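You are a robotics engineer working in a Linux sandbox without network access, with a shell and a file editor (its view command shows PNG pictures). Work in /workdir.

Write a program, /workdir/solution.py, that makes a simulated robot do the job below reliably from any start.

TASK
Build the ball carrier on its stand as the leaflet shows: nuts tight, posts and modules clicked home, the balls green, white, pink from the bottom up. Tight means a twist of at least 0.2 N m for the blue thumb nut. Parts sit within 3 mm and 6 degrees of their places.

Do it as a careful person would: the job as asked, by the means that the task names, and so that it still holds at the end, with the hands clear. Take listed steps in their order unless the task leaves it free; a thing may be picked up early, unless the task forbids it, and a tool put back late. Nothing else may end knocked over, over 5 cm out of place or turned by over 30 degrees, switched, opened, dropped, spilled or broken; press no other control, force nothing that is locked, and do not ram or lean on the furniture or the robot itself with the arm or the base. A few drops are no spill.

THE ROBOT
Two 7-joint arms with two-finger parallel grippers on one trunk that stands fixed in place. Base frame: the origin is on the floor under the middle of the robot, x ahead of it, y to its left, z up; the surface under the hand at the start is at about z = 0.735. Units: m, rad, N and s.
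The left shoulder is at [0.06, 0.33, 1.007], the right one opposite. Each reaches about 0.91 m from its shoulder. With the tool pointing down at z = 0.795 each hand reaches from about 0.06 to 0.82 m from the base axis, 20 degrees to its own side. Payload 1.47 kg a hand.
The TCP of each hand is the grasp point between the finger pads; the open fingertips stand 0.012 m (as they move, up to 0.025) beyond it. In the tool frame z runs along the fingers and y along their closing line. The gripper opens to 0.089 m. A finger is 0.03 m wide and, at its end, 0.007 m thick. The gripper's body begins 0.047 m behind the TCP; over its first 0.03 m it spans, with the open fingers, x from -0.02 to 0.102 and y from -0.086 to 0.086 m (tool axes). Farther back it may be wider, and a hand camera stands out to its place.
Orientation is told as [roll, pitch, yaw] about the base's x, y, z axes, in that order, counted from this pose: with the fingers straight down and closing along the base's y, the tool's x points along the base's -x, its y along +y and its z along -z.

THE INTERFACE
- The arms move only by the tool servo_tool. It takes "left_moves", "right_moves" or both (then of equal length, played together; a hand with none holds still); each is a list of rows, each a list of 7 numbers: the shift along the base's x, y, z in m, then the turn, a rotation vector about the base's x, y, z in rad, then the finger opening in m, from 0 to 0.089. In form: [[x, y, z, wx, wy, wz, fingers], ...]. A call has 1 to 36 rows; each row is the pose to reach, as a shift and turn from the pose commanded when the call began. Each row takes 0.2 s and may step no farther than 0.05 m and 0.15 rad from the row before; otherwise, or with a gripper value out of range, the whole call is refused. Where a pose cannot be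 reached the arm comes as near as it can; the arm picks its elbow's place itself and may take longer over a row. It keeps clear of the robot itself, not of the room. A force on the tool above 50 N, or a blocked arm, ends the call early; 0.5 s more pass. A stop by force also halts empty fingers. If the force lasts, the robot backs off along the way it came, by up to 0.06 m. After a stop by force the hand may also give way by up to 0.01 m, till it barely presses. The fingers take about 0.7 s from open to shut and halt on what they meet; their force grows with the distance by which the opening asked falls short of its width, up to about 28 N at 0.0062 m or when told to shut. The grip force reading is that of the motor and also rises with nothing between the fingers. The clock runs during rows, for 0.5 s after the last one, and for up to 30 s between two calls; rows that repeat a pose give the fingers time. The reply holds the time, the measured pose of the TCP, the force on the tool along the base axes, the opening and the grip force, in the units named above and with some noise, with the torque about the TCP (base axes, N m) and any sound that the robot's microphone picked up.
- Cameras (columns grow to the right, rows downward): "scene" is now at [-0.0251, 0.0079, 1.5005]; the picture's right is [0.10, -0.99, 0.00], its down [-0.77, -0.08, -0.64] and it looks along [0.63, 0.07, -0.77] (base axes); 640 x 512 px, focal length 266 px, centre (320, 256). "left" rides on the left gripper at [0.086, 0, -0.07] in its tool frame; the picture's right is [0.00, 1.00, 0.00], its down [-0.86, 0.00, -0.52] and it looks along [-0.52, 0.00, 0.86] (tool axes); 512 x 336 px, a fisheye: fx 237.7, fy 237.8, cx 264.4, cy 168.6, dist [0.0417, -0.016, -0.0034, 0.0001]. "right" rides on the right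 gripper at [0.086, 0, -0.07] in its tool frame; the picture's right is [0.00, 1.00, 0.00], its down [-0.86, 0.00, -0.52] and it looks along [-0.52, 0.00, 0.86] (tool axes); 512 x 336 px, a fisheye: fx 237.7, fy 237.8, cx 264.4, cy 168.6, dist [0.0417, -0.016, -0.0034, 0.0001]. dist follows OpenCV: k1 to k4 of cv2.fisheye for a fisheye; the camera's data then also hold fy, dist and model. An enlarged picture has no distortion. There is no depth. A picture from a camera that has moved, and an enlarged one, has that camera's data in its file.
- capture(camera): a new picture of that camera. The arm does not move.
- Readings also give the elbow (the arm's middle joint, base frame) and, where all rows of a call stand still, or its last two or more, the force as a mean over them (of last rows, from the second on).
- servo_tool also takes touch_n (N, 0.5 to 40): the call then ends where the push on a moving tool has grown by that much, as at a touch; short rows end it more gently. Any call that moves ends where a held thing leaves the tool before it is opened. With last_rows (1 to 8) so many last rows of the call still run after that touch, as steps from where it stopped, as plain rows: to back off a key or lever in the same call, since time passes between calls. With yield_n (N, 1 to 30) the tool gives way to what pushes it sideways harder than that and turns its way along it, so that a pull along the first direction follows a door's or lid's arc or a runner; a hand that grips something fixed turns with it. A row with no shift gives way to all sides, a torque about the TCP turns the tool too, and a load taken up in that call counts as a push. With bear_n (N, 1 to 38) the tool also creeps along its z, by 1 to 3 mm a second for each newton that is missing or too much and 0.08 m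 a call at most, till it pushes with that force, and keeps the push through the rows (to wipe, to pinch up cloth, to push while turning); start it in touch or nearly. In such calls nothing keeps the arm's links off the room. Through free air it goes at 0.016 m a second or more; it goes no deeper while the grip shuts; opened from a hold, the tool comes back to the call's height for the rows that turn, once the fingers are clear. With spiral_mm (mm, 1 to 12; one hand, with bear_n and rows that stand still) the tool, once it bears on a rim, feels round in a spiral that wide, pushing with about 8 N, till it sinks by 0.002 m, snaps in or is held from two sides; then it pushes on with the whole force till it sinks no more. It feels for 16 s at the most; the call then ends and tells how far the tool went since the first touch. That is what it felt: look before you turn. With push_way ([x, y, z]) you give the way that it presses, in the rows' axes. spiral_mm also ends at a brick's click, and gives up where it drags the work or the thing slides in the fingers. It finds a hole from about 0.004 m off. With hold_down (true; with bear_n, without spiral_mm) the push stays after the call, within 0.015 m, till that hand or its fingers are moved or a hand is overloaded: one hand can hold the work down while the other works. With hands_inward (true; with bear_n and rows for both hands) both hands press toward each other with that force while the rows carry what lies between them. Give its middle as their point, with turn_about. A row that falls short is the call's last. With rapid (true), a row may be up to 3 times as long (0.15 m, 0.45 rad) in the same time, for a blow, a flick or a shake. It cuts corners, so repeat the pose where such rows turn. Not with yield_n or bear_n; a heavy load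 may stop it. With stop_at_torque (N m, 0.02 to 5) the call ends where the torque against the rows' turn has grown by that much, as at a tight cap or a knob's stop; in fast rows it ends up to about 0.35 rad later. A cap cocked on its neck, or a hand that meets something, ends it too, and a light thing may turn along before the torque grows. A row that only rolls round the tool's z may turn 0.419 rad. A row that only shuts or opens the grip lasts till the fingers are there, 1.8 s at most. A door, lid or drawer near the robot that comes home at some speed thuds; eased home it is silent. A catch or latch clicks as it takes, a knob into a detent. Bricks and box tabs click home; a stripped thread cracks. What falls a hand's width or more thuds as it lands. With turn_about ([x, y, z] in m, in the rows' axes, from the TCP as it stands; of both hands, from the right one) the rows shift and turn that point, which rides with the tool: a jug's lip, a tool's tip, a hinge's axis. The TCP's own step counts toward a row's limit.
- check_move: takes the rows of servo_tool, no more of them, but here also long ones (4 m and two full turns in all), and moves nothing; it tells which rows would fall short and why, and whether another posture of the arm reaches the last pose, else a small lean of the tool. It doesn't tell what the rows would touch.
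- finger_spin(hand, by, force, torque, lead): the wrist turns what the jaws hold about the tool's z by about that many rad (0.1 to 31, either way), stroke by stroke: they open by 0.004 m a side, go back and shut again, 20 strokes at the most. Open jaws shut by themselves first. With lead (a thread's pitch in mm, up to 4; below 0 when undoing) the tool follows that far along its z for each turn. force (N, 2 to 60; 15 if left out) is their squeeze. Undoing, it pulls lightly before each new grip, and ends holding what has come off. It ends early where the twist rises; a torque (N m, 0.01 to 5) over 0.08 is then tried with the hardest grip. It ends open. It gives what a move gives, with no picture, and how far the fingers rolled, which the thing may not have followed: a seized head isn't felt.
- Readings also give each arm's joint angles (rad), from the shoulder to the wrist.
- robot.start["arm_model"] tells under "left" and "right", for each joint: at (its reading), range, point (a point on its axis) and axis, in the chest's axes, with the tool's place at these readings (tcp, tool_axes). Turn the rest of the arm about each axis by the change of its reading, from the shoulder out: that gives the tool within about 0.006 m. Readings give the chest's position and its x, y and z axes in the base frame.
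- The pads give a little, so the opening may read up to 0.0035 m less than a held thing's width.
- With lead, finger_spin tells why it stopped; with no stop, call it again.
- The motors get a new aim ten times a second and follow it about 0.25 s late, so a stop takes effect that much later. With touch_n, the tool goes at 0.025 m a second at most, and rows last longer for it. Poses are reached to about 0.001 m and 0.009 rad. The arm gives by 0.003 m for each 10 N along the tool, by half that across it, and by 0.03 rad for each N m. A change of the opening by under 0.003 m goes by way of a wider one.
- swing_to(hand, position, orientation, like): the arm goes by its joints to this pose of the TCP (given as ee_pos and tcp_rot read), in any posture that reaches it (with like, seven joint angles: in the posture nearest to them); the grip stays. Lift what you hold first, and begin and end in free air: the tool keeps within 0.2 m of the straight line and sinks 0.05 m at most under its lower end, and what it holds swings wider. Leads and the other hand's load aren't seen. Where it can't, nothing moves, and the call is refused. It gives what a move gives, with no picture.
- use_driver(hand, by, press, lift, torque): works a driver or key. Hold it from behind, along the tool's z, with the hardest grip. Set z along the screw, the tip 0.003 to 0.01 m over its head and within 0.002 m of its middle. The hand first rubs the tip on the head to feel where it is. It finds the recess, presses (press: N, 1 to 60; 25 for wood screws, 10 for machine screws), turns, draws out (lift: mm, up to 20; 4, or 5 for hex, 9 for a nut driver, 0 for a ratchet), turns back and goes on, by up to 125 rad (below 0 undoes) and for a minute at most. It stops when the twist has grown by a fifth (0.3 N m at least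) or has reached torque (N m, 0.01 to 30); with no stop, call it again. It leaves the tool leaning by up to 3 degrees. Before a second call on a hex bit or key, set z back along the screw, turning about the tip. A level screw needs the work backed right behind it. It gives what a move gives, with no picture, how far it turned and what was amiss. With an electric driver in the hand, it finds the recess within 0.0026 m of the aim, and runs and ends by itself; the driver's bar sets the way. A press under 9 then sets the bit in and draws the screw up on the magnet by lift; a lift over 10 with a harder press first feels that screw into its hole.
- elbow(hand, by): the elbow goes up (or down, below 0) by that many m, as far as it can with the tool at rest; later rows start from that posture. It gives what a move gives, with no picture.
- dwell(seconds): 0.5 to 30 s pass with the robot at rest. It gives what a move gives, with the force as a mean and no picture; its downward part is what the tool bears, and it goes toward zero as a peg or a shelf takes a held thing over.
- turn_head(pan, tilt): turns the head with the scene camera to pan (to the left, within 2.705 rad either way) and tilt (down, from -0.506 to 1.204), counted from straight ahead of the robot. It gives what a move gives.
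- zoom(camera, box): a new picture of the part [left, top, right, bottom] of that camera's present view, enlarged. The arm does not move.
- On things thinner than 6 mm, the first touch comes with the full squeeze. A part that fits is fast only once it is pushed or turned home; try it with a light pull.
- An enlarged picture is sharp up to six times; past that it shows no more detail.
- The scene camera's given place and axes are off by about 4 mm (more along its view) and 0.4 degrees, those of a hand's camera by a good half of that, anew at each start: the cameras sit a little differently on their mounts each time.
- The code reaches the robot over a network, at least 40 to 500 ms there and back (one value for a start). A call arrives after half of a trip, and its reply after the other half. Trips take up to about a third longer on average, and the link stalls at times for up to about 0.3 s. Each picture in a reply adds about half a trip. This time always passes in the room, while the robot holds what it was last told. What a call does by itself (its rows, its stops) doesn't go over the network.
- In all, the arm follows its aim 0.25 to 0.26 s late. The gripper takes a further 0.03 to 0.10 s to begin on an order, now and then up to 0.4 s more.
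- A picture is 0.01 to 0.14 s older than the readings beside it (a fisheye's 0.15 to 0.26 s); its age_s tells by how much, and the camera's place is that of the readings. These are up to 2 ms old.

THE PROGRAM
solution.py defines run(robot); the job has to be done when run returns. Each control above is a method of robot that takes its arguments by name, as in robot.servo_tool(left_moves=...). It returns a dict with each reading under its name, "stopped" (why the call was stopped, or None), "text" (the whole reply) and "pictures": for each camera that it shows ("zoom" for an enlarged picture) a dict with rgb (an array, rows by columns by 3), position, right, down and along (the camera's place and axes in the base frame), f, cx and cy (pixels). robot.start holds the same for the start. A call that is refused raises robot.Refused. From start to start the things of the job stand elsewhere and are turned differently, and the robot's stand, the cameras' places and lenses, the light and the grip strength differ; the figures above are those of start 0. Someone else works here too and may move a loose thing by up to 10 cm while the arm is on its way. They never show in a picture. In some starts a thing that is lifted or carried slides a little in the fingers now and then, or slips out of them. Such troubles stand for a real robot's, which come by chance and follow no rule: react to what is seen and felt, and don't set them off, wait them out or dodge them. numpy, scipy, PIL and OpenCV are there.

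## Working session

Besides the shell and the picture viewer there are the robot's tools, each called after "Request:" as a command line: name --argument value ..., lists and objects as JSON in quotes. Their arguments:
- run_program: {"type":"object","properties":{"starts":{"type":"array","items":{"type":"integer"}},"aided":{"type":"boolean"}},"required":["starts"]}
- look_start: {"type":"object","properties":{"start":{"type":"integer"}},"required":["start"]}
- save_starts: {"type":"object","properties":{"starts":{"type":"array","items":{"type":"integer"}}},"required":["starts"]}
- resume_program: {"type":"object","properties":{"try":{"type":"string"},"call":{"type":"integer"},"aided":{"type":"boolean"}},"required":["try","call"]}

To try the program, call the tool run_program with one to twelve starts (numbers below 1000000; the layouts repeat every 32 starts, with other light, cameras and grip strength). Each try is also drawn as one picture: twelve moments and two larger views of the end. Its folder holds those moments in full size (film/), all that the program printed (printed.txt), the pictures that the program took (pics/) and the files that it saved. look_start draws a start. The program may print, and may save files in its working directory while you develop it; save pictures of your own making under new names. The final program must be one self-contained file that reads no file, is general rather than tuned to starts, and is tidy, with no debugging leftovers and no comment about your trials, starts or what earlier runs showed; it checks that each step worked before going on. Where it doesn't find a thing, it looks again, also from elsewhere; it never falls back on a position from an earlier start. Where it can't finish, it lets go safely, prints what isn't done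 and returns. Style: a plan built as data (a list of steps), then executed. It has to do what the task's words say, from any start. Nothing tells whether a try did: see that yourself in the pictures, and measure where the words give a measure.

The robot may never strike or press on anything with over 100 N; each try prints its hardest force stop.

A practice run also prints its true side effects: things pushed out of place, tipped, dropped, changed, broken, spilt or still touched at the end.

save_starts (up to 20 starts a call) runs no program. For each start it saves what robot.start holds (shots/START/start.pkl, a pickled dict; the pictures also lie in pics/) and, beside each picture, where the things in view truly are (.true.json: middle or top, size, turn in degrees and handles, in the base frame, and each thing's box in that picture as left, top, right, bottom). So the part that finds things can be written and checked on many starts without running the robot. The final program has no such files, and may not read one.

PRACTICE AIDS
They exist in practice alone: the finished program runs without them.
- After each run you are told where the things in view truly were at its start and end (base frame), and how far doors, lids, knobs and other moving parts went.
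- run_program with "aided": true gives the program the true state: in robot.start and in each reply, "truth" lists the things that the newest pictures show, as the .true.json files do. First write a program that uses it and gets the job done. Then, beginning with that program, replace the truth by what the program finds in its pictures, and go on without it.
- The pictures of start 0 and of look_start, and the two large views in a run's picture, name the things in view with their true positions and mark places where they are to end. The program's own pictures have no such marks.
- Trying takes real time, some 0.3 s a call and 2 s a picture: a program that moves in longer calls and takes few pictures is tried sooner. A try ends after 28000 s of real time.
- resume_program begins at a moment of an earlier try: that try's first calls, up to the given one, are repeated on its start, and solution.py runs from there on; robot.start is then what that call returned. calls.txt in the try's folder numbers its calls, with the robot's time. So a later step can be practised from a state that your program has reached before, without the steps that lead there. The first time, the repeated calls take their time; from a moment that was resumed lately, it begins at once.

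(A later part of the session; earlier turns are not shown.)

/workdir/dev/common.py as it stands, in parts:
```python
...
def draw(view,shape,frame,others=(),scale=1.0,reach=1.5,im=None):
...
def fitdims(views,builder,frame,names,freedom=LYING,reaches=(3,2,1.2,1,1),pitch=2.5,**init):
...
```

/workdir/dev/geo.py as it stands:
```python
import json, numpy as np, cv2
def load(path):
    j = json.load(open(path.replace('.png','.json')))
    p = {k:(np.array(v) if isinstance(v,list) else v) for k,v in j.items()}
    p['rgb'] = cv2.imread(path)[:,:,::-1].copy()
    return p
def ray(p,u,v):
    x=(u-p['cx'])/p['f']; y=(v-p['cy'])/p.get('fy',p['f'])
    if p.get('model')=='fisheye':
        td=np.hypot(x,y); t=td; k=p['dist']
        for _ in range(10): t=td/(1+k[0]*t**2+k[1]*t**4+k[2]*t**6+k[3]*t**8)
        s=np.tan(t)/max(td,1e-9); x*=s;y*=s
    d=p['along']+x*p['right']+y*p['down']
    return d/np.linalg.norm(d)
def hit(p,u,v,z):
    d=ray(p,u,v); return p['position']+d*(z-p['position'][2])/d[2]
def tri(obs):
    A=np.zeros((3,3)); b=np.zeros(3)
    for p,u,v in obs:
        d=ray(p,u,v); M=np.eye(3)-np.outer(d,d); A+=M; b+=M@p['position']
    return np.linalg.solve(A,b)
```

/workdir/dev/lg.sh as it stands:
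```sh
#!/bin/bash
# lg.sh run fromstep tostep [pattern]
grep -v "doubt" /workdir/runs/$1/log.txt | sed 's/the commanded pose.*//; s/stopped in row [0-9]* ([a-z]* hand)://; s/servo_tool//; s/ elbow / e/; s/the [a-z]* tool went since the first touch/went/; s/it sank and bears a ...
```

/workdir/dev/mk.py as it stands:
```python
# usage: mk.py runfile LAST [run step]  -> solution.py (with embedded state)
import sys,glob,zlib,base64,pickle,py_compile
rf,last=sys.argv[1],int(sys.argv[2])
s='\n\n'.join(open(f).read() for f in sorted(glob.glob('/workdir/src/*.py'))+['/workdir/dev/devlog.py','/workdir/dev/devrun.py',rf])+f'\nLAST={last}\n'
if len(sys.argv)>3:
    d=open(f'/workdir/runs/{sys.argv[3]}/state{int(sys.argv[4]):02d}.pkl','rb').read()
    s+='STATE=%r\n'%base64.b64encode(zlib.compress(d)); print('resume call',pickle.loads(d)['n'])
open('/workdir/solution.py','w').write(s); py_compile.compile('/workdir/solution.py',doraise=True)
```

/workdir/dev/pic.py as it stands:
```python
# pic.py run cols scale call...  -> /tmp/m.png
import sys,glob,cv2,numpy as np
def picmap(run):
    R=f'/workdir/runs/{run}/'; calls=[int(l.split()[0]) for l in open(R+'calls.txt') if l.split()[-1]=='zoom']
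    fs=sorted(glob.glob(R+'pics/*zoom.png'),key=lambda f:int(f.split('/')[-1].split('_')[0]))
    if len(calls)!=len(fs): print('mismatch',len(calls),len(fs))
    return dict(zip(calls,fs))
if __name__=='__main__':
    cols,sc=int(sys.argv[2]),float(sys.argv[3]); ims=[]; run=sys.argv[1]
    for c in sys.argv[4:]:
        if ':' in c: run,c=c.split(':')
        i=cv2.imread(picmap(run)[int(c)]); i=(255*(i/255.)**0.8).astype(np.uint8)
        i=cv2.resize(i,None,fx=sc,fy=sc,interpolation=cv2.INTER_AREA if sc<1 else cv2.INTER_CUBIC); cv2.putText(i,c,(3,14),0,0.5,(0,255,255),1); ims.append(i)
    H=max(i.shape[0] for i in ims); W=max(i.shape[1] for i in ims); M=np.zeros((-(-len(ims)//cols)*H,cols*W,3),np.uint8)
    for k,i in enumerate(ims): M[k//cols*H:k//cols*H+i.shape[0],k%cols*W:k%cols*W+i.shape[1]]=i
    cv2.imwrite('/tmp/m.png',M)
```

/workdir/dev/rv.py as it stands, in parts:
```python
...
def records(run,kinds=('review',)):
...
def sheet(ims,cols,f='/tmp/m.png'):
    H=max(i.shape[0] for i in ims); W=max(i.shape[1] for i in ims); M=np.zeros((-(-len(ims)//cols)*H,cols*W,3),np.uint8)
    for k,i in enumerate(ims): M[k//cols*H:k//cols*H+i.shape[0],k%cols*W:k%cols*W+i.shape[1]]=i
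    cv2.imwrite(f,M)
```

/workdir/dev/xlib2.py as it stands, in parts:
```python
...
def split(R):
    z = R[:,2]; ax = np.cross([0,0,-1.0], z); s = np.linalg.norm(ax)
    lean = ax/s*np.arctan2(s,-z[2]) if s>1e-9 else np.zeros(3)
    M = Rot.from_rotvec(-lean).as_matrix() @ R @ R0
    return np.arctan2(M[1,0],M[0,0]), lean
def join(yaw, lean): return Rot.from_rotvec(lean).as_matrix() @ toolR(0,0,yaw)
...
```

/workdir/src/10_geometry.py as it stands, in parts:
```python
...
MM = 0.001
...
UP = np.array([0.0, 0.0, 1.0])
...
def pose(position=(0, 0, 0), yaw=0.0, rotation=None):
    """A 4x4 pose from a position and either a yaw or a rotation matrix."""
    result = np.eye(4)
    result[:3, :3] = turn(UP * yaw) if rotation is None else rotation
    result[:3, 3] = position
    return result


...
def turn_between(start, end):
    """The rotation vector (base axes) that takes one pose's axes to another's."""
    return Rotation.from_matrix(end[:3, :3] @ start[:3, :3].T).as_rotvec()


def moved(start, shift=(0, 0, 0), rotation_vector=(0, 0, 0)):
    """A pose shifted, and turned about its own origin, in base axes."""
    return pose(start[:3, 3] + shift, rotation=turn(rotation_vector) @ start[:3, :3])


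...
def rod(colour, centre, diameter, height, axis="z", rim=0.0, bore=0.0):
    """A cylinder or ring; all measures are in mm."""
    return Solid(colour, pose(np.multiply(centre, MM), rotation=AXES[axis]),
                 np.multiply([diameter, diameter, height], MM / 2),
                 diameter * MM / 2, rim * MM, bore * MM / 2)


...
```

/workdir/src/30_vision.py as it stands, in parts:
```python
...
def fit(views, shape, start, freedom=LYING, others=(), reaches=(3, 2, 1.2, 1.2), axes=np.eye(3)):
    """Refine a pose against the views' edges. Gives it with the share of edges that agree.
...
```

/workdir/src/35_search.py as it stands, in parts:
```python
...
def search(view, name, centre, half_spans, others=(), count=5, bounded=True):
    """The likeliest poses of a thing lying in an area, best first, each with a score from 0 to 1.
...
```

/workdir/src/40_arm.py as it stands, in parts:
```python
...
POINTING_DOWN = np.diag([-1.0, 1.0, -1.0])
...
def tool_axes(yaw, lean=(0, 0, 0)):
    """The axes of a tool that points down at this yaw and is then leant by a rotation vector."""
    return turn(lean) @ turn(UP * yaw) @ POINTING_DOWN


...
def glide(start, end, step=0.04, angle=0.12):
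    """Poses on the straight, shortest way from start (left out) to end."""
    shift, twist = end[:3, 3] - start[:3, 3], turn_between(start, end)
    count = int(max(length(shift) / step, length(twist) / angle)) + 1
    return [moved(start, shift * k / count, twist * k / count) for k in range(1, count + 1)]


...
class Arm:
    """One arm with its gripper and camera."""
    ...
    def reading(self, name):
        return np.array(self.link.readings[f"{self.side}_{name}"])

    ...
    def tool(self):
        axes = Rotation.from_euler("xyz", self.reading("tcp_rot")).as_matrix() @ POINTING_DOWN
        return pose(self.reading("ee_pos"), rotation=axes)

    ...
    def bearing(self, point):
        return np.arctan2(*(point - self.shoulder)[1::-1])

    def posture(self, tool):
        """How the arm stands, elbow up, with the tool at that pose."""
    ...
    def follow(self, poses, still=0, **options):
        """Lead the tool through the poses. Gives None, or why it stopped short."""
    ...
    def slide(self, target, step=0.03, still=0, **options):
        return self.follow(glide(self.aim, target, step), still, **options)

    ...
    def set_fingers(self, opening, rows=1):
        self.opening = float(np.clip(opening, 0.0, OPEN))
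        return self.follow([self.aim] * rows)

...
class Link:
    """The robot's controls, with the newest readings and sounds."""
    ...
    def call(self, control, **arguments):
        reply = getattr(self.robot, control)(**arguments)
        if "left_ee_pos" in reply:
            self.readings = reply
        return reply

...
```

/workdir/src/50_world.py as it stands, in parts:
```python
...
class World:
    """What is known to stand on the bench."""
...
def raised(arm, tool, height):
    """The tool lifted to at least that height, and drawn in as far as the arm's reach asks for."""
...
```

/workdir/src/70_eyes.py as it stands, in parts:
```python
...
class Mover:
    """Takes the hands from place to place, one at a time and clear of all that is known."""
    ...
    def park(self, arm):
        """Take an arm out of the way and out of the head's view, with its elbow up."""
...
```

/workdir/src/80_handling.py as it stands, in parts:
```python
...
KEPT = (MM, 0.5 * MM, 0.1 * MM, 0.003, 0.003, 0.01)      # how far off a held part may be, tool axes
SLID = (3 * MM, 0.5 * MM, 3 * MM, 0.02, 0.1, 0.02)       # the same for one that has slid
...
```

```bash
cd /workdir && grep -rhoE "the commanded pose[^/]*" runs/*/printed.txt runs/*/log.txt 2>/dev/null | sort | uniq -c | sort -rn | head -5; cat > dev/r_exp.py <<'E'
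def run(robot):
    link=Link(robot); w=World(); m=Mover(link,w); rng=np.random.default_rng(1)
    for a in m.arms: m.park(a)
    foot=np.array([0,0,0.135])
    for arm,p,yaw in ((m.arms[1],[0.4,-0.28,0.9],0.6),(m.arms[0],[0.42,0.3,0.9],-1.0)):
        g=pose(p,rotation=tool_axes(yaw)); hi=raised(arm,g,1.09)
        like=[-arm.sign*arm.bearing(hi[:3,3]),0.1,0,1.6,0,1.3,arm.sign*(arm.posture(hi).roll-np.pi)]
        rot=Rotation.from_matrix(hi[:3,:3]@POINTING_DOWN).as_euler('xyz')
        link.call('swing_to',hand=arm.side,position=list(hi[:3,3]),orientation=list(rot),like=[float(x) for x in like]); arm.parked=False
        arm.aim=hi
        def err(): return np.r_[(arm.tool[:3,3]-arm.aim[:3,3])/MM,turn_between(arm.aim,arm.tool)*1e3]
        def stats(tag,n=12,step=0.01,still=1):
            E=[]; c=arm.aim
            for k in range(n):
                arm.slide(moved(c,rng.normal(size=3)*step),0.01,still=still); E.append(err())
            print(tag,'mean',np.round(np.mean(E,0),2),'sd',np.round(np.std(E,0),2))
        print(np.round(err(),2))
        arm.slide(g,0.03,still=1); stats('free'); stats('tiny',step=0.0003); stats('nostill',still=0); stats('long',still=4)
        E=[]
        for k in range(4): arm.slide(arm.aim,still=2); E.append(err())
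        print('same',np.round(E,1).tolist())
        arm.slide(pose([p[0],p[1]-0.0*arm.sign,0.77],rotation=tool_axes(yaw)),0.02); arm.set_fingers(0.0)
        before=arm.aim
        r=link.call('servo_tool',**{arm.side+'_moves':[[0,0,-0.002*k,0,0,0,0] for k in range(1,12)]},touch_n=3); print(r['text'].split('\n')[0:2],[l for l in r['text'].split('\n') if 'command' in l],r.keys() if arm.sign<0 else '')
        arm.aim=arm.tool; print('touch',np.round((arm.tool[:3,3]-before[:3,3])/MM,1))
        arm.slide(moved(arm.aim,UP*0.05),0.01); stats('after touch')
        arm.slide(pose([p[0],p[1],0.762],rotation=tool_axes(yaw)),0.01)
        r=link.call('servo_tool',**{arm.side+'_moves':[[0,0,0,0,0,0,0]]*12},bear_n=6); print([l for l in r['text'].split('\n') if 'command' in l or 'went' in l],arm.reading('contact_force'))
        arm.aim=arm.tool; arm.slide(moved(arm.aim,UP*0.05),0.01); stats('after bear')
        arm.slide(raised(arm,arm.aim,1.09),0.04)
        link.call('swing_to',hand=arm.side,position=[0.27,arm.sign*0.54,1.08],orientation=[0,0,arm.sign*2.6],like=[-0.78,-0.6,0,2.25,0,1.5,-1.3])
E
sed -i 's/\[0.4,-0.28,0.9\]/[0.36,-0.27,0.9]/; s/\[0.42,0.3,0.9\]/[0.33,0.33,0.9]/' dev/r_exp.py; python dev/mk.py dev/r_exp.py 0
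```

```text
     11 the commanded pose now lies on the row's line, as far along as the tool got
      7 the commanded pose now lies on the row's line, as far along as the tool got"]
      3 the commanded pose is now the measured one
```

Request:
run_program --starts '[5]'

```text
start 5: the program ran to its end; ended at 300 s after 177 calls; force stops 0; side effects: none; picture: runs/015_start5/film.png
truly, at the start (base frame, m): cart chassis middle [0.435, 0.171, 0.758], turned -89.0 degrees; wheelset middle [0.583, 0.337, 0.765], turned -90.0 degrees; wheelset middle [0.614, 0.116, 0.763], turned -6.0 degrees; cart deck middle [0.428, -0.15, 0.743], turned -92.0 degrees; teal rack frame middle [0.349, 0.078, 0.74], turned 93.0 degrees; purple rack frame middle [0.325, 0.189, 0.74], turned 58.0 degrees; green cargo ball middle [0.547, -0.452, 0.761], turned -167.0 degrees; white cargo ball middle [0.315, -0.344, 0.761], turned -27.0 degrees; pink cargo ball middle [0.557, -0.088, 0.761], turned -71.0 degrees; rack cross middle [0.457, 0.413, 0.747], turned 178.0 degrees; blue thumb nut middle [0.288, -0.215, 0.742], turned 128.0 degrees; blue thumb nut middle [0.585, -0.015, 0.742], turned -120.0 degrees; drive motor middle [0.418, -0.37, 0.752], turned 71.0 degrees; battery block middle [0.309, -0.005, 0.75], turned 11.0 degrees; receiver block middle [0.383, -0.433, 0.746], turned 92.0 degrees; headlamp middle [0.728, -0.265, 0.75], turned 69.0 degrees
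truly, at the end (base frame, m): cart chassis middle [0.435, 0.171, 0.758], turned -89.0 degrees; wheelset middle [0.583, 0.337, 0.765], turned -90.0 degrees; wheelset middle [0.614, 0.116, 0.763], turned -6.0 degrees; cart deck middle [0.428, -0.15, 0.743], turned -92.0 degrees; teal rack frame middle [0.349, 0.078, 0.74], turned 93.0 degrees; purple rack frame middle [0.325, 0.189, 0.74], turned 58.0 degrees; green cargo ball middle [0.547, -0.452, 0.761], turned -167.0 degrees; white cargo ball middle [0.315, -0.344, 0.761], turned -27.0 degrees; pink cargo ball middle [0.557, -0.088, 0.761], turned -71.0 degrees; rack cross middle [0.457, 0.413, 0.747], turned 178.0 degrees; blue thumb nut middle [0.288, -0.215, 0.742], turned 128.0 degrees; blue thumb nut middle [0.585, -0.015, 0.742], turned -120.0 degrees; drive motor middle [0.418, -0.37, 0.752], turned 71.0 degrees; battery block middle [0.309, -0.005, 0.75], turned 11.0 degrees; receiver block middle [0.383, -0.433, 0.746], turned 92.0 degrees; headlamp middle [0.728, -0.265, 0.75], turned 69.0 degrees
[-0.4   0.    0.1  -1.35 -3.34 -1.  ]
free mean [-0.08  0.35  0.14 -0.66 -2.87 -0.92] sd [0.6  0.53 0.8  0.46 0.31 0.28]
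tiny mean [-0.09 -0.33  0.16 -0.52 -2.78 -1.  ] sd [0.53 0.39 0.64 0.   0.   0.  ]
nostill mean [ 0.03  0.1   0.25 -0.61 -3.24 -0.92] sd [0.8  0.42 0.76 0.93 0.95 0.28]
long mean [ 0.    0.23 -0.29 -0.52 -2.78 -1.  ] sd [0.65 0.94 0.43 0.   0.   0.  ]
same [[0.3, 0.7, -0.3, -0.5, -2.8, -1.0], [0.3, 0.7, -0.3, -0.5, -2.8, -1.0], [0.3, 0.7, -0.3, -0.5, -2.8, -1.0], [0.3, 0.7, -0.3, -0.5, -2.8, -1.0]]
['clock: 104.9', 'left_ee_pos: [0.2706, 0.5404, 1.0799]'] ["stopped in row 7 (right hand): the force on the tool changed by as much as was asked; the commanded pose now lies on the row's line, as far along as the tool got"] dict_keys(['stopped', 'text', 'clock', 'left_ee_pos', 'left_tcp_rot', 'left_contact_force', 'left_moment', 'left_gripper_width', 'left_finger_force', 'left_joint angles', 'left_elbow', 'right_ee_pos', 'right_tcp_rot', 'right_contact_force', 'right_moment', 'right_gripper_width', 'right_finger_force', 'right_joint angles', 'right_elbow', "right joints allow a turn about the tool's z of", 'chest position', 'chest axes', 'head pan, tilt', 'stopped in row 7 (right hand)', 'pictures'])
touch [  0.7   0.5 -10.5]
after touch mean [-1.5   0.12 -0.19 -0.14  0.21 -1.  ] sd [0.53 0.55 0.49 0.34 0.49 1.  ]
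[] [-3.1 -0.5  6.9]
after bear mean [-0.07  0.4  -2.13  0.09 -0.14  0.  ] sd [0.69 0.58 0.59 0.21 0.31 0.  ]
[-0.6  -0.1   0.3  -3.6   0.07 -2.  ]
free mean [-0.3  -0.5   0.44 -3.72  0.09 -2.17] sd [0.76 0.47 0.7  0.26 0.29 0.37]
tiny mean [ 0.13  0.22 -0.46 -4.17 -0.29 -2.17] sd [0.32 0.44 0.5  0.4  0.25 0.55]
nostill mean [ 0.32 -0.01 -0.48 -3.85  0.3  -2.5 ] sd [0.7  0.29 0.73 0.92 0.78 0.76]
long mean [ 0.12 -0.08 -0.54 -3.6   0.07 -2.  ] sd [0.74 0.6  0.56 0.   0.   0.  ]
same [[0.3, -1.0, -0.5, -3.6, 0.1, -2.0], [0.3, -1.0, -0.5, -3.6, 0.1, -2.0], [0.3, -1.0, -0.5, -3.6, 0.1, -2.0], [0.3, -1.0, -0.5, -3.6, 0.1, -2.0]]
['clock: 248.0', 'left_ee_pos: [0.3311, 0.3295, 0.7594]'] ["stopped in row 7 (left hand): the force on the tool changed by as much as was asked; the commanded pose now lies on the row's line, as far along as the tool got"] 
touch [  1.1  -0.5 -10.6]
after touch mean [-1.36  0.73 -0.39 -0.72  0.04 -0.33] sd [0.58 0.92 0.41 0.73 0.67 0.47]
[] [-2.   0.1  6.9]
after bear mean [-0.24  0.01 -1.81  2.37  0.62  1.25] sd [0.71 0.86 0.71 0.92 0.49 0.83]
```

```bash
cd /workdir && sed -n '6,46p' runs/015_start5/arms.txt | awk '{print $1,$4,$5,$6,$7,$8,$9}' | tr -d '[],' | column -c 200; python - <<'E'
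import re,numpy as np,glob
P=[];R=[]
for f in glob.glob('/workdir/runs/01[345]_*/arms.txt'):
  for l in open(f):
    m=re.search(r'servo_tool ([lr]) (\[.*?\]) (\[.*?\]) q',l)
    if m and '015' in f and m.group(1)=='r': P.append(eval(m.group(2)))
P=np.array(P)*1e3
for ax in range(3):
    per=np.arange(0.6,4,0.01); a=np.array([abs(np.exp(2j*np.pi*P[:,ax]/p).mean()) for p in per]); k=np.argsort(-a)[:3]; print(ax,len(P),per[k],a[k].round(2))
E
```

```text
0 86 [0.92 1.53 1.54] [0.31 0.29 0.28]
1 86 [2.66 2.63 2.61] [0.29 0.29 0.29]
2 86 [1.18 0.82 0.96] [0.29 0.28 0.26]bash: column: command not found
```

```bash
cd /workdir && sed -n '6,46p' runs/015_start5/arms.txt | awk '{print $1,$4,$5,$6,$7,$8,$9}' | tr -d '[],' | paste - - -; sed -n 6,34p runs/015_start5/calls.txt | cut -c1-60 | paste - - - - -
```

```text
6 0.3632 -0.2613 0.9023 -0.002 -0.002 0.599	7 0.3475 -0.2611 0.9043 -0.002 -0.002 0.599	8 0.3547 -0.2638 0.9034 -0.002 -0.002 0.599
9 0.3619 -0.2687 0.9049 -0.002 -0.002 0.599	10 0.3517 -0.2716 0.8948 -0.002 -0.002 0.599	11 0.3653 -0.2696 0.8978 -0.002 -0.002 0.599
12 0.352 -0.2722 0.901 -0.002 -0.002 0.599	13 0.3579 -0.2566 0.9117 -0.004 -0.002 0.6	14 0.333 -0.2875 0.8986 -0.002 -0.002 0.599
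15 0.3555 -0.267 0.9035 -0.002 -0.002 0.599	16 0.3822 -0.2817 0.8961 -0.002 -0.002 0.599	17 0.3805 -0.2636 0.9059 -0.002 -0.002 0.599
18 0.3807 -0.2646 0.9058 -0.002 -0.002 0.599	19 0.3807 -0.2637 0.9059 -0.002 -0.002 0.599	20 0.3806 -0.2638 0.9059 -0.002 -0.002 0.599
21 0.3806 -0.2638 0.9059 -0.002 -0.002 0.599	22 0.3808 -0.2638 0.907 -0.002 -0.002 0.599	23 0.3807 -0.2638 0.9069 -0.002 -0.002 0.599
24 0.3808 -0.2639 0.9078 -0.002 -0.002 0.599	25 0.3807 -0.2639 0.9077 -0.002 -0.002 0.599	26 0.3797 -0.2636 0.9069 -0.002 -0.002 0.599
27 0.3797 -0.2648 0.9069 -0.002 -0.002 0.599	28 0.3795 -0.2636 0.9068 -0.002 -0.002 0.599	29 0.3795 -0.2637 0.9067 -0.002 -0.002 0.599
30 0.3723 -0.2557 0.9085 -0.004 -0.002 0.599	31 0.3897 -0.2662 0.8926 -0.002 -0.002 0.599	32 0.3802 -0.2669 0.9156 -0.002 -0.004 0.599
33 0.3817 -0.2796 0.8946 -0.002 -0.002 0.599	34 0.3898 -0.2559 0.9004 -0.002 0.0 0.6	35 0.3816 -0.2588 0.9129 -0.002 -0.004 0.599
36 0.3903 -0.2606 0.9061 -0.002 -0.002 0.599	37 0.3777 -0.2529 0.8845 -0.002 -0.002 0.599	38 0.379 -0.2636 0.8922 -0.002 -0.004 0.599
39 0.3825 -0.2698 0.9151 -0.002 -0.002 0.599	40 0.3779 -0.2559 0.9175 -0.004 -0.002 0.599	41 0.3849 -0.2714 0.8913 -0.002 -0.002 0.599
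42 0.4009 -0.2733 0.884 -0.002 -0.002 0.599	43 0.385 -0.2745 0.8994 -0.002 -0.002 0.599	44 0.3852 -0.2719 0.8848 -0.002 -0.002 0.599
45 0.3905 -0.2827 0.8974 -0.002 -0.002 0.599	46 0.4002 -0.2864 0.8658 -0.002 -0.002 0.599	
6 22.3 s servo_tool	7 23.7 s servo_tool	8 24.8 s servo_tool	9 26.2 s servo_tool	10 27.6 s servo_tool
11 28.9 s servo_tool	12 30.3 s servo_tool	13 31.7 s servo_tool	14 33.7 s servo_tool	15 35.4 s servo_tool
16 37.0 s servo_tool	17 38.6 s servo_tool	18 39.7 s servo_tool	19 40.9 s servo_tool	20 42.1 s servo_tool
21 43.3 s servo_tool	22 44.4 s servo_tool	23 45.6 s servo_tool	24 46.8 s servo_tool	25 48.0 s servo_tool
26 49.2 s servo_tool	27 50.3 s servo_tool	28 51.5 s servo_tool	29 52.7 s servo_tool	30 53.9 s servo_tool
31 55.3 s servo_tool	32 56.7 s servo_tool	33 58.1 s servo_tool	34 59.5 s servo_tool	
```

```bash
cd /workdir && cat > dev/r_exp.py <<'E'
def run(robot):
    link=Link(robot); arm=Arm(link,'right'); rng=np.random.default_rng(2)
    c=arm.aim
    def go(d,r=(0,0,0),rows=None,still=1):
        t=moved(c,np.array(d)*MM,np.array(r)*1e-3)
        arm.follow(glide(arm.aim,t,rows or 0.03),still=still)
        return np.r_[(arm.tool[:3,3]-c[:3,3])/MM,turn_between(c,arm.tool)*1e3]
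    seq=list(np.arange(0,3.1,0.25))+list(np.arange(2.75,-1.6,-0.25))
    print('x',' '.join('%.2f:%.1f'%(s,go([s,0,0])[0]) for s in seq))
    print('jump',' '.join('%.2f:%.1f'%(s,go([s,0,0])[0]) for s in (5,5.4,0,0.4,5.4,0.4,5.6,0.6,10.3,-3.3,10.3,-3.3,7.7,2.2,7.7,2.2,0)))
    print('rows',' '.join('%.2f:%.1f'%(s,go([s,0,0],rows=0.0013)[0]) for s in (5.4,0.4,5.4,0.4,10.3,-3.3,10.3,-3.3,0)))
    print('zmove',' '.join('%.1f,%.1f,%.1f'%tuple(go([0,0,s],rows=0.003)[:3]) for s in (5.4,0.4,-10.3,3.3,0)))
    print('rot',' '.join('%d:%.0f'%(s,go([0,0,0],[s,0,0])[3]) for s in (2,4,6,8,10,12,14,16,12,8,4,0,-4,-8,30,0,34,4)))
E
python dev/mk.py dev/r_exp.py 0
```

```text
(no output)
```

Request:
run_program --starts '[5]'

```text
start 5: the program ran to its end; ended at 106 s after 80 calls; force stops 0; side effects: none; picture: runs/016_start5/film.png
truly, at the start (base frame, m): cart chassis middle [0.435, 0.171, 0.758], turned -89.0 degrees; wheelset middle [0.583, 0.337, 0.765], turned -90.0 degrees; wheelset middle [0.614, 0.116, 0.763], turned -6.0 degrees; cart deck middle [0.428, -0.15, 0.743], turned -92.0 degrees; teal rack frame middle [0.349, 0.078, 0.74], turned 93.0 degrees; purple rack frame middle [0.325, 0.189, 0.74], turned 58.0 degrees; green cargo ball middle [0.547, -0.452, 0.761], turned -167.0 degrees; white cargo ball middle [0.315, -0.344, 0.761], turned -27.0 degrees; pink cargo ball middle [0.557, -0.088, 0.761], turned -71.0 degrees; rack cross middle [0.457, 0.413, 0.747], turned 178.0 degrees; blue thumb nut middle [0.288, -0.215, 0.742], turned 128.0 degrees; blue thumb nut middle [0.585, -0.015, 0.742], turned -120.0 degrees; drive motor middle [0.418, -0.37, 0.752], turned 71.0 degrees; battery block middle [0.309, -0.005, 0.75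], turned 11.0 degrees; receiver block middle [0.383, -0.433, 0.746], turned 92.0 degrees; headlamp middle [0.728, -0.265, 0.75], turned 69.0 degrees
truly, at the end (base frame, m): cart chassis middle [0.435, 0.171, 0.758], turned -89.0 degrees; wheelset middle [0.583, 0.337, 0.765], turned -90.0 degrees; wheelset middle [0.614, 0.116, 0.763], turned -6.0 degrees; cart deck middle [0.428, -0.15, 0.743], turned -92.0 degrees; teal rack frame middle [0.349, 0.078, 0.74], turned 93.0 degrees; purple rack frame middle [0.325, 0.189, 0.74], turned 58.0 degrees; green cargo ball middle [0.547, -0.452, 0.761], turned -167.0 degrees; white cargo ball middle [0.315, -0.344, 0.761], turned -27.0 degrees; pink cargo ball middle [0.557, -0.088, 0.761], turned -71.0 degrees; rack cross middle [0.457, 0.413, 0.747], turned 178.0 degrees; blue thumb nut middle [0.288, -0.215, 0.742], turned 128.0 degrees; blue thumb nut middle [0.585, -0.015, 0.742], turned -120.0 degrees; drive motor middle [0.418, -0.37, 0.752], turned 71.0 degrees; battery block middle [0.309, -0.005, 0.75], turned 11.0 degrees; receiver block middle [0.383, -0.433, 0.746], turned 92.0 degrees; headlamp middle [0.728, -0.265, 0.75], turned 69.0 degrees
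x 0.00:-0.1 0.25:-0.1 0.50:-0.1 0.75:1.3 1.00:1.2 1.25:1.2 1.50:1.2 1.75:2.0 2.00:1.9 2.25:2.0 2.50:1.9 2.75:2.0 3.00:1.9 2.75:1.9 2.50:1.9 2.25:2.0 2.00:2.0 1.75:2.2 1.50:2.2 1.25:1.5 1.00:1.6 0.75:0.7 0.50:0.8 0.25:-0.1 0.00:-0.3 -0.25:-0.2 -0.50:-1.0 -0.75:-1.3 -1.00:-1.3 -1.25:-1.3 -1.50:-1.3
jump 5.00:5.3 5.40:6.0 0.00:1.5 0.40:1.5 5.40:5.7 0.40:1.0 5.60:6.0 0.60:0.6 10.30:9.5 -3.30:-3.7 10.30:10.2 -3.30:-2.7 7.70:8.6 2.20:2.7 7.70:8.3 2.20:3.4 0.00:0.9
rows 5.40:5.3 0.40:0.7 5.40:5.9 0.40:1.0 10.30:10.8 -3.30:-3.8 10.30:10.4 -3.30:-3.7 0.00:0.1
zmove 0.1,-0.4,5.4 -1.2,-0.2,0.5 -0.6,-0.4,-10.5 0.6,-1.6,3.6 0.4,-0.8,0.1
rot 2:0 4:0 6:9 8:9 10:9 12:9 14:9 16:17 12:9 8:9 4:9 0:0 -4:0 -8:-8 30:28 0:2 34:35 4:4
```

```bash
cd /workdir && dev/lg.sh 013_start7 4 9 | cut -c1-200 | tail -32; dev/lg.sh 013_start11 14 20 | cut -c1-170 | grep -vE "inspect|closed|MOVE"
```

```text
153 t368 === STEP 4 nut real 355
157 t378 MOVE nut right 0 0.00 [350.5 275.7 -0.0 y-0.5] to None
159 t387 inspect nut 0.72 [353.8 276.5 -0.0 y-0.0] [350.5 275.7 -0.0 y-0.5]
163 t393 closed 25.30 25.60 (20.80) (0.00 0.30 0.70) (0.24 1.18 0.23) (0.06 -0.11 0.24) e(-85.20 41.79 -39.74)
166 t399 review [521.6 128.4 81.7 y-89.7 t-0.1,-0.1] kept 0.43 [521.9 128.2 81.7 y-89.7 t-0.0,-0.1] slid 0.64 [521.8 125.3 79.3 y-89.7 t-6.0,-0.2] 25.30 e(-84.36 94.09 -67.20)
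167 t399 sight deck 0.73 [524.5 60.3 46.0 y-89.4] [522.2 59.1 46.0 y-89.7]
169 t403 above [524.0 130.3 71.0 y-89.6 t0.1,-0.1] [523.9 130.3 56.0 y-89.4]
170 t404    >   TOUCH
170 t404 lowered 9.48 [523.9 130.6 65.5 y-89.6 t0.1,-0.1] (-0.20 0.10 0.00) (0.00 0.01 0.01)
171 t467    > finger_spin fingers rolled: 19.722 / strokes: 7
171 t467 spun 11.64 [525.8 132.9 67.8 y39.7 t9.5,-4.4] (-0.60 0.40 0.60) (-0.02 0.04 0.00) 39.50
172 t469    > finger_spin fingers rolled: 0.0 / strokes: 0 / stopped: the jaws are shut, and hold nothing
172 t469 spun 14.73 [527.2 131.6 70.8 y39.8 t9.3,-4.7] (-0.30 -0.30 0.20) (-0.03 -0.03 0.00) 0.00
173 t471    > finger_spin fingers rolled: 0.0 / strokes: 0 / stopped: the jaws are shut, and hold nothing
173 t471 spun 14.74 [527.3 131.7 70.9 y39.8 t9.4,-4.8] (0.10 -0.50 0.10) (0.00 -0.02 -0.03) 0.00
174 t473    > finger_spin fingers rolled: 0.0 / strokes: 0 / stopped: the jaws are shut, and hold nothing
174 t473 spun 14.74 [527.3 131.7 70.9 y39.8 t9.4,-4.8] (0.10 -0.50 -1.10) (0.00 0.00 -0.02) 0.00
175 t476    > finger_spin fingers rolled: 0.0 / strokes: 0 / stopped: the jaws are shut, and hold nothing
175 t476 spun 14.74 [527.3 131.7 70.9 y39.8 t9.4,-4.8] (0.00 -0.20 0.10) (0.02 -0.01 -0.02) 0.00
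176 t478    > finger_spin fingers rolled: 0.0 / strokes: 0 / stopped: the jaws are shut, and hold nothing
176 t478 spun 14.74 [527.3 131.7 70.9 y39.8 t9.4,-4.8] (-0.80 0.00 -0.90) (-0.04 -0.01 -0.01) 0.00
176 t478 TROUBLE the nut did not come tight
195 t525 TROUBLE the nut is nowhere to be seen
213 t568 TROUBLE the nut is nowhere to be seen
231 t611 TROUBLE the nut is nowhere to be seen
563 t1575 === STEP 14 teal frame real 1586
575 t1605 review [619.1 78.8 245.5 y-90.2 t-0.2,0.3] kept 0.65 [618.1 79.3 245.6 y-90.2 t-0.2,0.4] slid 0.70 [618.0 79.4 246.0 y-90.5 t-0.7,0.9] 64.90 e(-25.36 -127.37 -7
576 t1605 sight deck 0.87 [622.4 60.5 46.0 y-89.6] [621.3 59.2 46.0 y-89.7]
582 t1613 above [622.0 79.7 234.6 y-89.3 t0.3,-0.4] [622.2 80.5 126.0 y-89.6]
583 t1618 lowered 44.69 [623.4 80.3 170.7 y-89.4 t0.3,-0.3] (-0.60 0.60 -0.90) (0.02 0.00 -0.04)
586 t1622 verify 0.78 [621.4 80.4 127.2 y-89.6 t-0.3,-0.2] [622.2 80.5 126.0 y-89.6]
586 t1622 === STEP 15 purple frame real 1621
601 t1653 review [622.3 81.0 245.2 y-89.6 t0.1,0.3] kept 0.12 [622.2 81.8 245.2 y-89.6 t0.0,0.3] slid 0.73 [621.6 81.8 240.7 y-84.0 t-1.1,0.4] 65.00 e(30.54 52.43 -14.21)
602 t1653 sight deck 0.89 [622.4 60.7 46.0 y-89.6] [622.4 60.5 46.0 y-89.6]
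606 t1659 above [622.5 80.3 234.0 y-89.7 t-0.3,-0.2] [622.3 80.7 208.0 y-89.6]
607 t1662    >   TOUCH
607 t1662 lowered 0.59 [622.3 79.8 208.6 y-89.7 t-0.3,-0.1] (0.60 0.00 0.90) (0.02 0.02 -0.01)
610 t1665 verify 0.83 [622.7 80.2 208.8 y-89.7 t0.0,0.1] [622.3 80.7 208.0 y-89.6]
610 t1665 === STEP 16 green ball real 1662
623 t1698 review [620.7 79.6 232.3 y-89.3 t-0.1,-0.1] kept 0.49 [620.3 77.5 231.6 y-89.3 t-0.0,-0.2] slid 0.61 [620.6 79.0 232.6 y-89.3 t1.1,-0.5] 51.60 e(76.11 -79.02 -6
624 t1698 sight deck 0.88 [621.3 59.1 46.0 y-89.6] [622.4 60.7 46.0 y-89.6]
630 t1707 above [621.2 79.4 219.0 y-89.8 t-0.0,-0.2] [621.2 79.1 56.0 y-89.6]
631 t1708 lowered 147.86 [620.5 78.9 203.9 y-89.8 t-0.0,-0.2] (-0.90 0.30 0.20) (0.00 -0.02 0.02)
632 t1710    >  heard: thud
634 t1712 verify 0.11 [622.2 84.5 55.5 y-89.6 t-2.2,0.4] [621.2 79.1 56.0 y-89.6]
634 t1712 === STEP 17 white ball real 1695
648 t1746 review [622.9 79.7 230.6 y-90.0 t0.4,-0.2] kept 0.10 [622.2 79.9 230.5 y-89.9 t0.3,-0.2] slid 0.32 [621.0 79.0 232.1 y-89.8 t1.8,-3.2] 51.60 e(38.12 -32.12 -12.
649 t1746 sight deck 0.81 [621.8 59.2 46.0 y-89.6] [621.3 59.1 46.0 y-89.6]
655 t1755 above [621.7 78.8 219.3 y-89.9 t0.1,-0.1] [621.7 79.2 108.0 y-89.6]
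656 t1757 lowered 97.14 [622.9 79.5 205.1 y-89.9 t0.1,-0.1] (0.00 -0.20 -0.60) (-0.03 -0.01 -0.04)
657 t1758    >  heard: thud
658 t1760    >  right hand out of reach, approached as far as the arm can: row 5 (row 5: the arm is stretched; short by 0.011 m and 0.0 rad)
659 t1760 verify 0.66 [623.8 79.2 107.4 y-89.6 t-0.0,0.9] [621.7 79.2 108.0 y-89.6]
659 t1760 === STEP 18 pink ball real 1730
672 t1791 review [622.5 78.7 228.9 y-89.5 t0.2,-0.2] kept 0.45 [621.9 77.9 228.8 y-89.6 t0.3,-0.2] slid 0.45 [622.3 78.3 229.1 y-89.5 t1.2,-0.6] 51.60 e(46.28 -40.61 -22.
673 t1791 sight deck 0.84 [621.6 59.5 46.0 y-89.6] [621.8 59.2 46.0 y-89.6]
675 t1795 above [621.4 79.5 219.7 y-89.6 t-0.3,0.3] [621.5 79.5 160.0 y-89.6]
676 t1796 lowered 44.86 [622.2 79.1 204.9 y-89.6 t-0.3,0.3] (-0.50 0.10 -0.60) (0.01 0.02 0.00)
677 t1797    >  heard: thud
679 t1799 verify 0.04 [616.6 79.5 161.4 y-89.6 t-0.0,-2.0] [621.5 79.5 160.0 y-89.6]
679 t1799 === STEP 19 cross real 1759
692 t1829 review [622.9 80.8 243.2 y-89.2 t-0.1,0.2] kept 0.84 [622.6 81.2 243.1 y-89.1 t-0.0,0.5] slid 0.83 [622.6 81.3 243.0 y-89.1 t0.0,0.8] 17.60 e(4.86 9.51 1.82)
693 t1829 sight deck 0.75 [621.4 60.3 46.0 y-89.6] [621.6 59.5 46.0 y-89.6]
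698 t1837 above [621.5 80.6 234.0 y-89.9 t0.1,-0.3] [621.3 80.3 218.0 y-89.6]
699 t1839    >   TOUCH
699 t1839 lowered -0.32 [622.0 80.4 217.7 y-89.9 t0.1,-0.3] (0.10 0.30 0.80) (0.01 0.03 0.02)
702 t1842 verify 0.90 [621.5 80.6 217.9 y-90.0 t-0.3,0.7] [621.3 80.3 218.0 y-89.6]
```

```bash
cd /workdir && python dev/pic.py 013_start11 3 0.8 177 186 211 197 013_start7:159 013_start7:166
```

```text
(no output)
```

View /tmp/m.png

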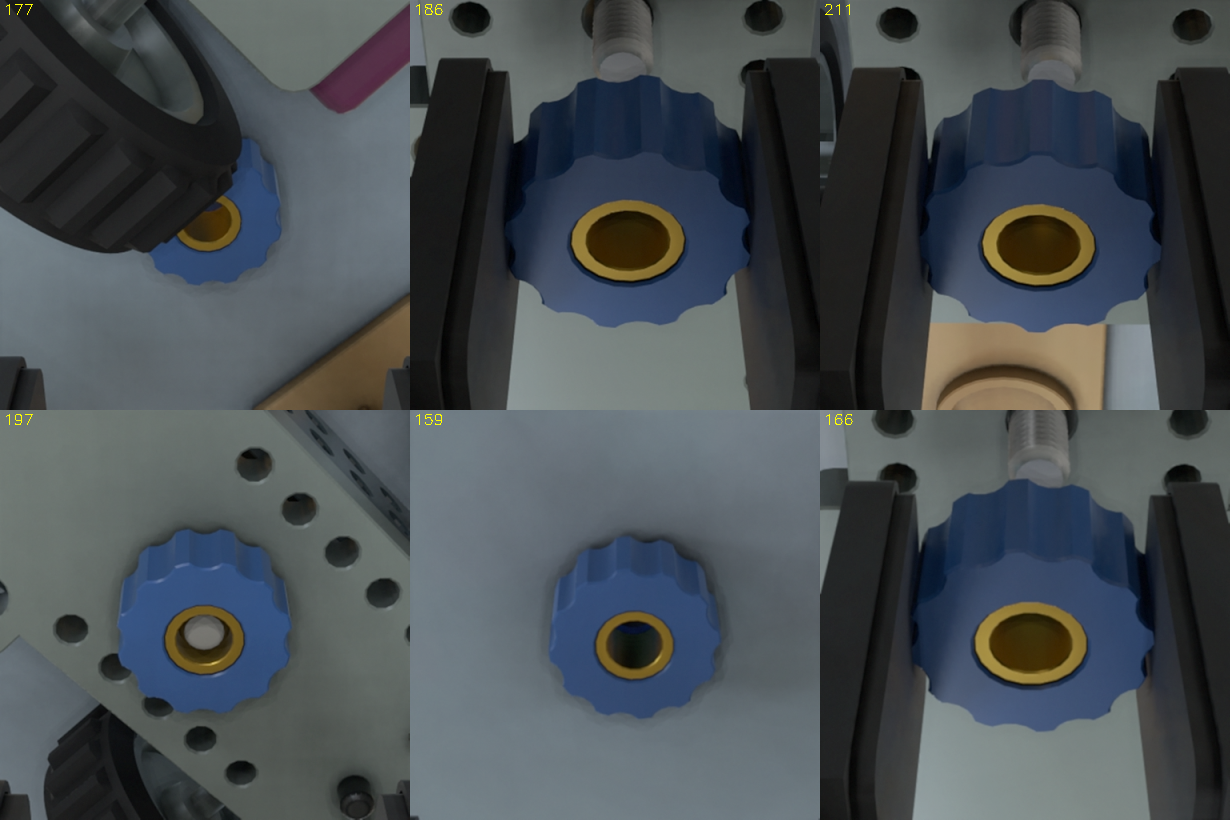

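```bash
cd /workdir && cat > /tmp/a.py <<'E'
exec(open('/workdir/dev/rv.py').read())
R=[r for run in ('013_start11','013_start7') for r in records(run,('review','inspect','verify')) if r['name']=='nut' and r['n']!=177]
def nut(d=25.2,z0=1.0,z1=13.0,b=12.0,zb=14.0):
    return [rod("blue",(0,0,(z0+z1)/2),d,z1-z0,rim=0.3),rod("brass",(0,0,zb),b,0),rod("",(0,0,7),b-0.5,13.5)]
F=[r['frames'][1 if r['kind']=='verify' else 0] for r in R]
sh,F2=fitdims([[r['view']] for r in R],nut,F,['d','z0','z1','b','zb'],pitch=1.2,reaches=(3,2,1.5,1.2,1.2))
ims=[]
for r,f,f0 in zip(R,F2,F):
    ax=r['tool'][:3,:3]
    print(r['run'],r['kind'],(f-f0)[:3,3]@ax/MM, 'kept %.2f'%fit([r['view']],sh,f0,KEPT,(),(2,1.2,1.2),ax)[1],'slid %.2f'%fit([r['view']],sh,f0,SLID,(),(6,4,3,2,1.2,1.2),ax)[1])
    ims.append(draw(r['view'],sh,f,scale=0.6))
sheet(ims,4)
E
python /tmp/a.py
```

```text
nut {'d': 27.27, 'z0': -4.46, 'z1': 7.42, 'b': 12.73, 'zb': 7.2} inl 0.69 rms 0.183 [(array([622.18, 123.85, 818.5 ]), np.float64(-103.8)), (array([626.02, 133.59, 791.  ]), np.float64(-89.9)), (array([ 407.95, -204.24,  735.  ]), np.float64(-0.0)), (array([620.44, -16.81, 816.8 ]), np.float64(-78.8)), (array([623.89,  -5.91, 791.  ]), np.float64(-90.6)), (array([357.42, 276.79, 735.  ]), np.float64(-0.0)), (array([521.97, 122.69, 816.7 ]), np.float64(-112.6))]
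013_start11 review [-6.05 -0.91 -0.01] kept 0.10 slid 0.83
013_start11 verify [-5.8  -0.92 -0.02] kept 0.42 slid 0.80
013_start11 inspect [-3.75 -0.08 -0.01] kept 0.71 slid 0.77
013_start11 review [-7.41 -0.84  0.01] kept 0.10 slid 0.80
013_start11 verify [-4.4   0.11 -0.04] kept 0.68 slid 0.71
013_start7 inspect [-3.62  0.33 -0.01] kept 0.68 slid 0.68
013_start7 review [-5.72  0.32  0.02] kept 0.05 slid 0.79
```

View /tmp/m.png

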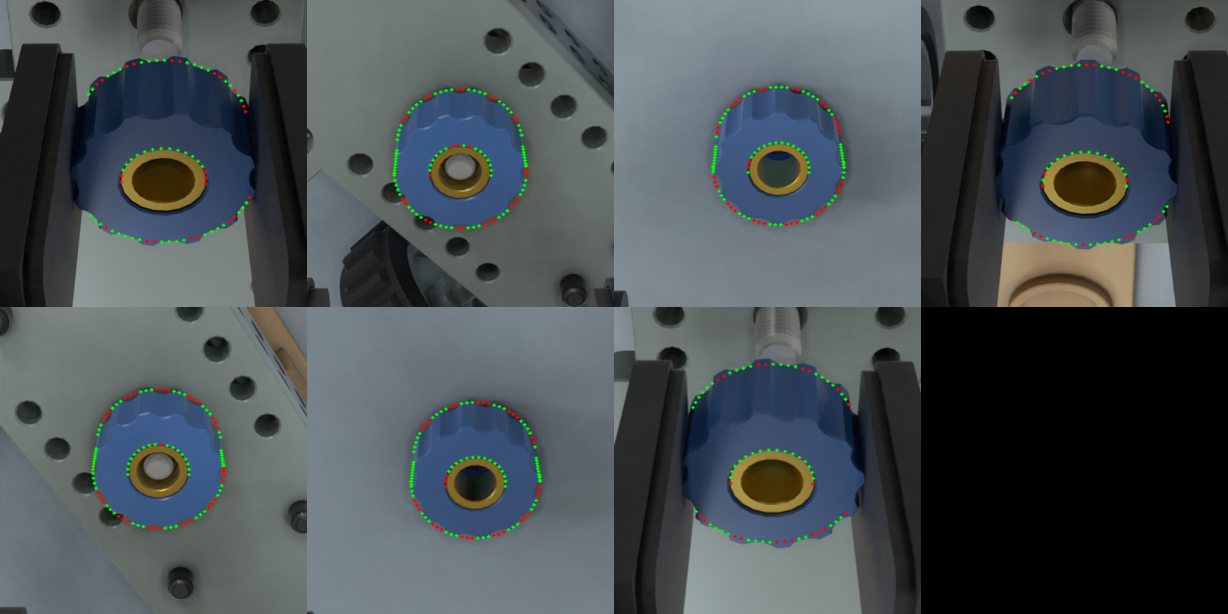

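```bash
cd /workdir && sed -i "s/\['d','z0','z1','b','zb'\]/['d','z0','z1','b']/; s/,rod(\"\",(0,0,7),b-0.5,13.5)//; s/z0=1.0,z1=13.0/z0=2.0,z1=13.5/" /tmp/a.py && python /tmp/a.py | cut -c1-120
```

```text
nut {'d': 26.15, 'z0': 3.66, 'z1': 13.8, 'b': 12.13} inl 0.74 rms 0.220 [(array([621.91, 130.7 , 818.5 ]), np.float64(-8
013_start11 review [ 0.8  -1.19 -0.  ] kept 0.58 slid 0.62
013_start11 verify [-1.93 -1.03 -0.01] kept 0.75 slid 0.83
013_start11 inspect [ 0.09 -0.12  0.  ] kept 0.82 slid 0.80
013_start11 review [-0.59 -0.9   0.01] kept 0.67 slid 0.69
013_start11 verify [-0.91  0.18 -0.01] kept 0.81 slid 0.83
013_start7 inspect [ 0.18  0.17 -0.  ] kept 0.79 slid 0.79
013_start7 review [ 1.02  0.21 -0.  ] kept 0.60 slid 0.63
```

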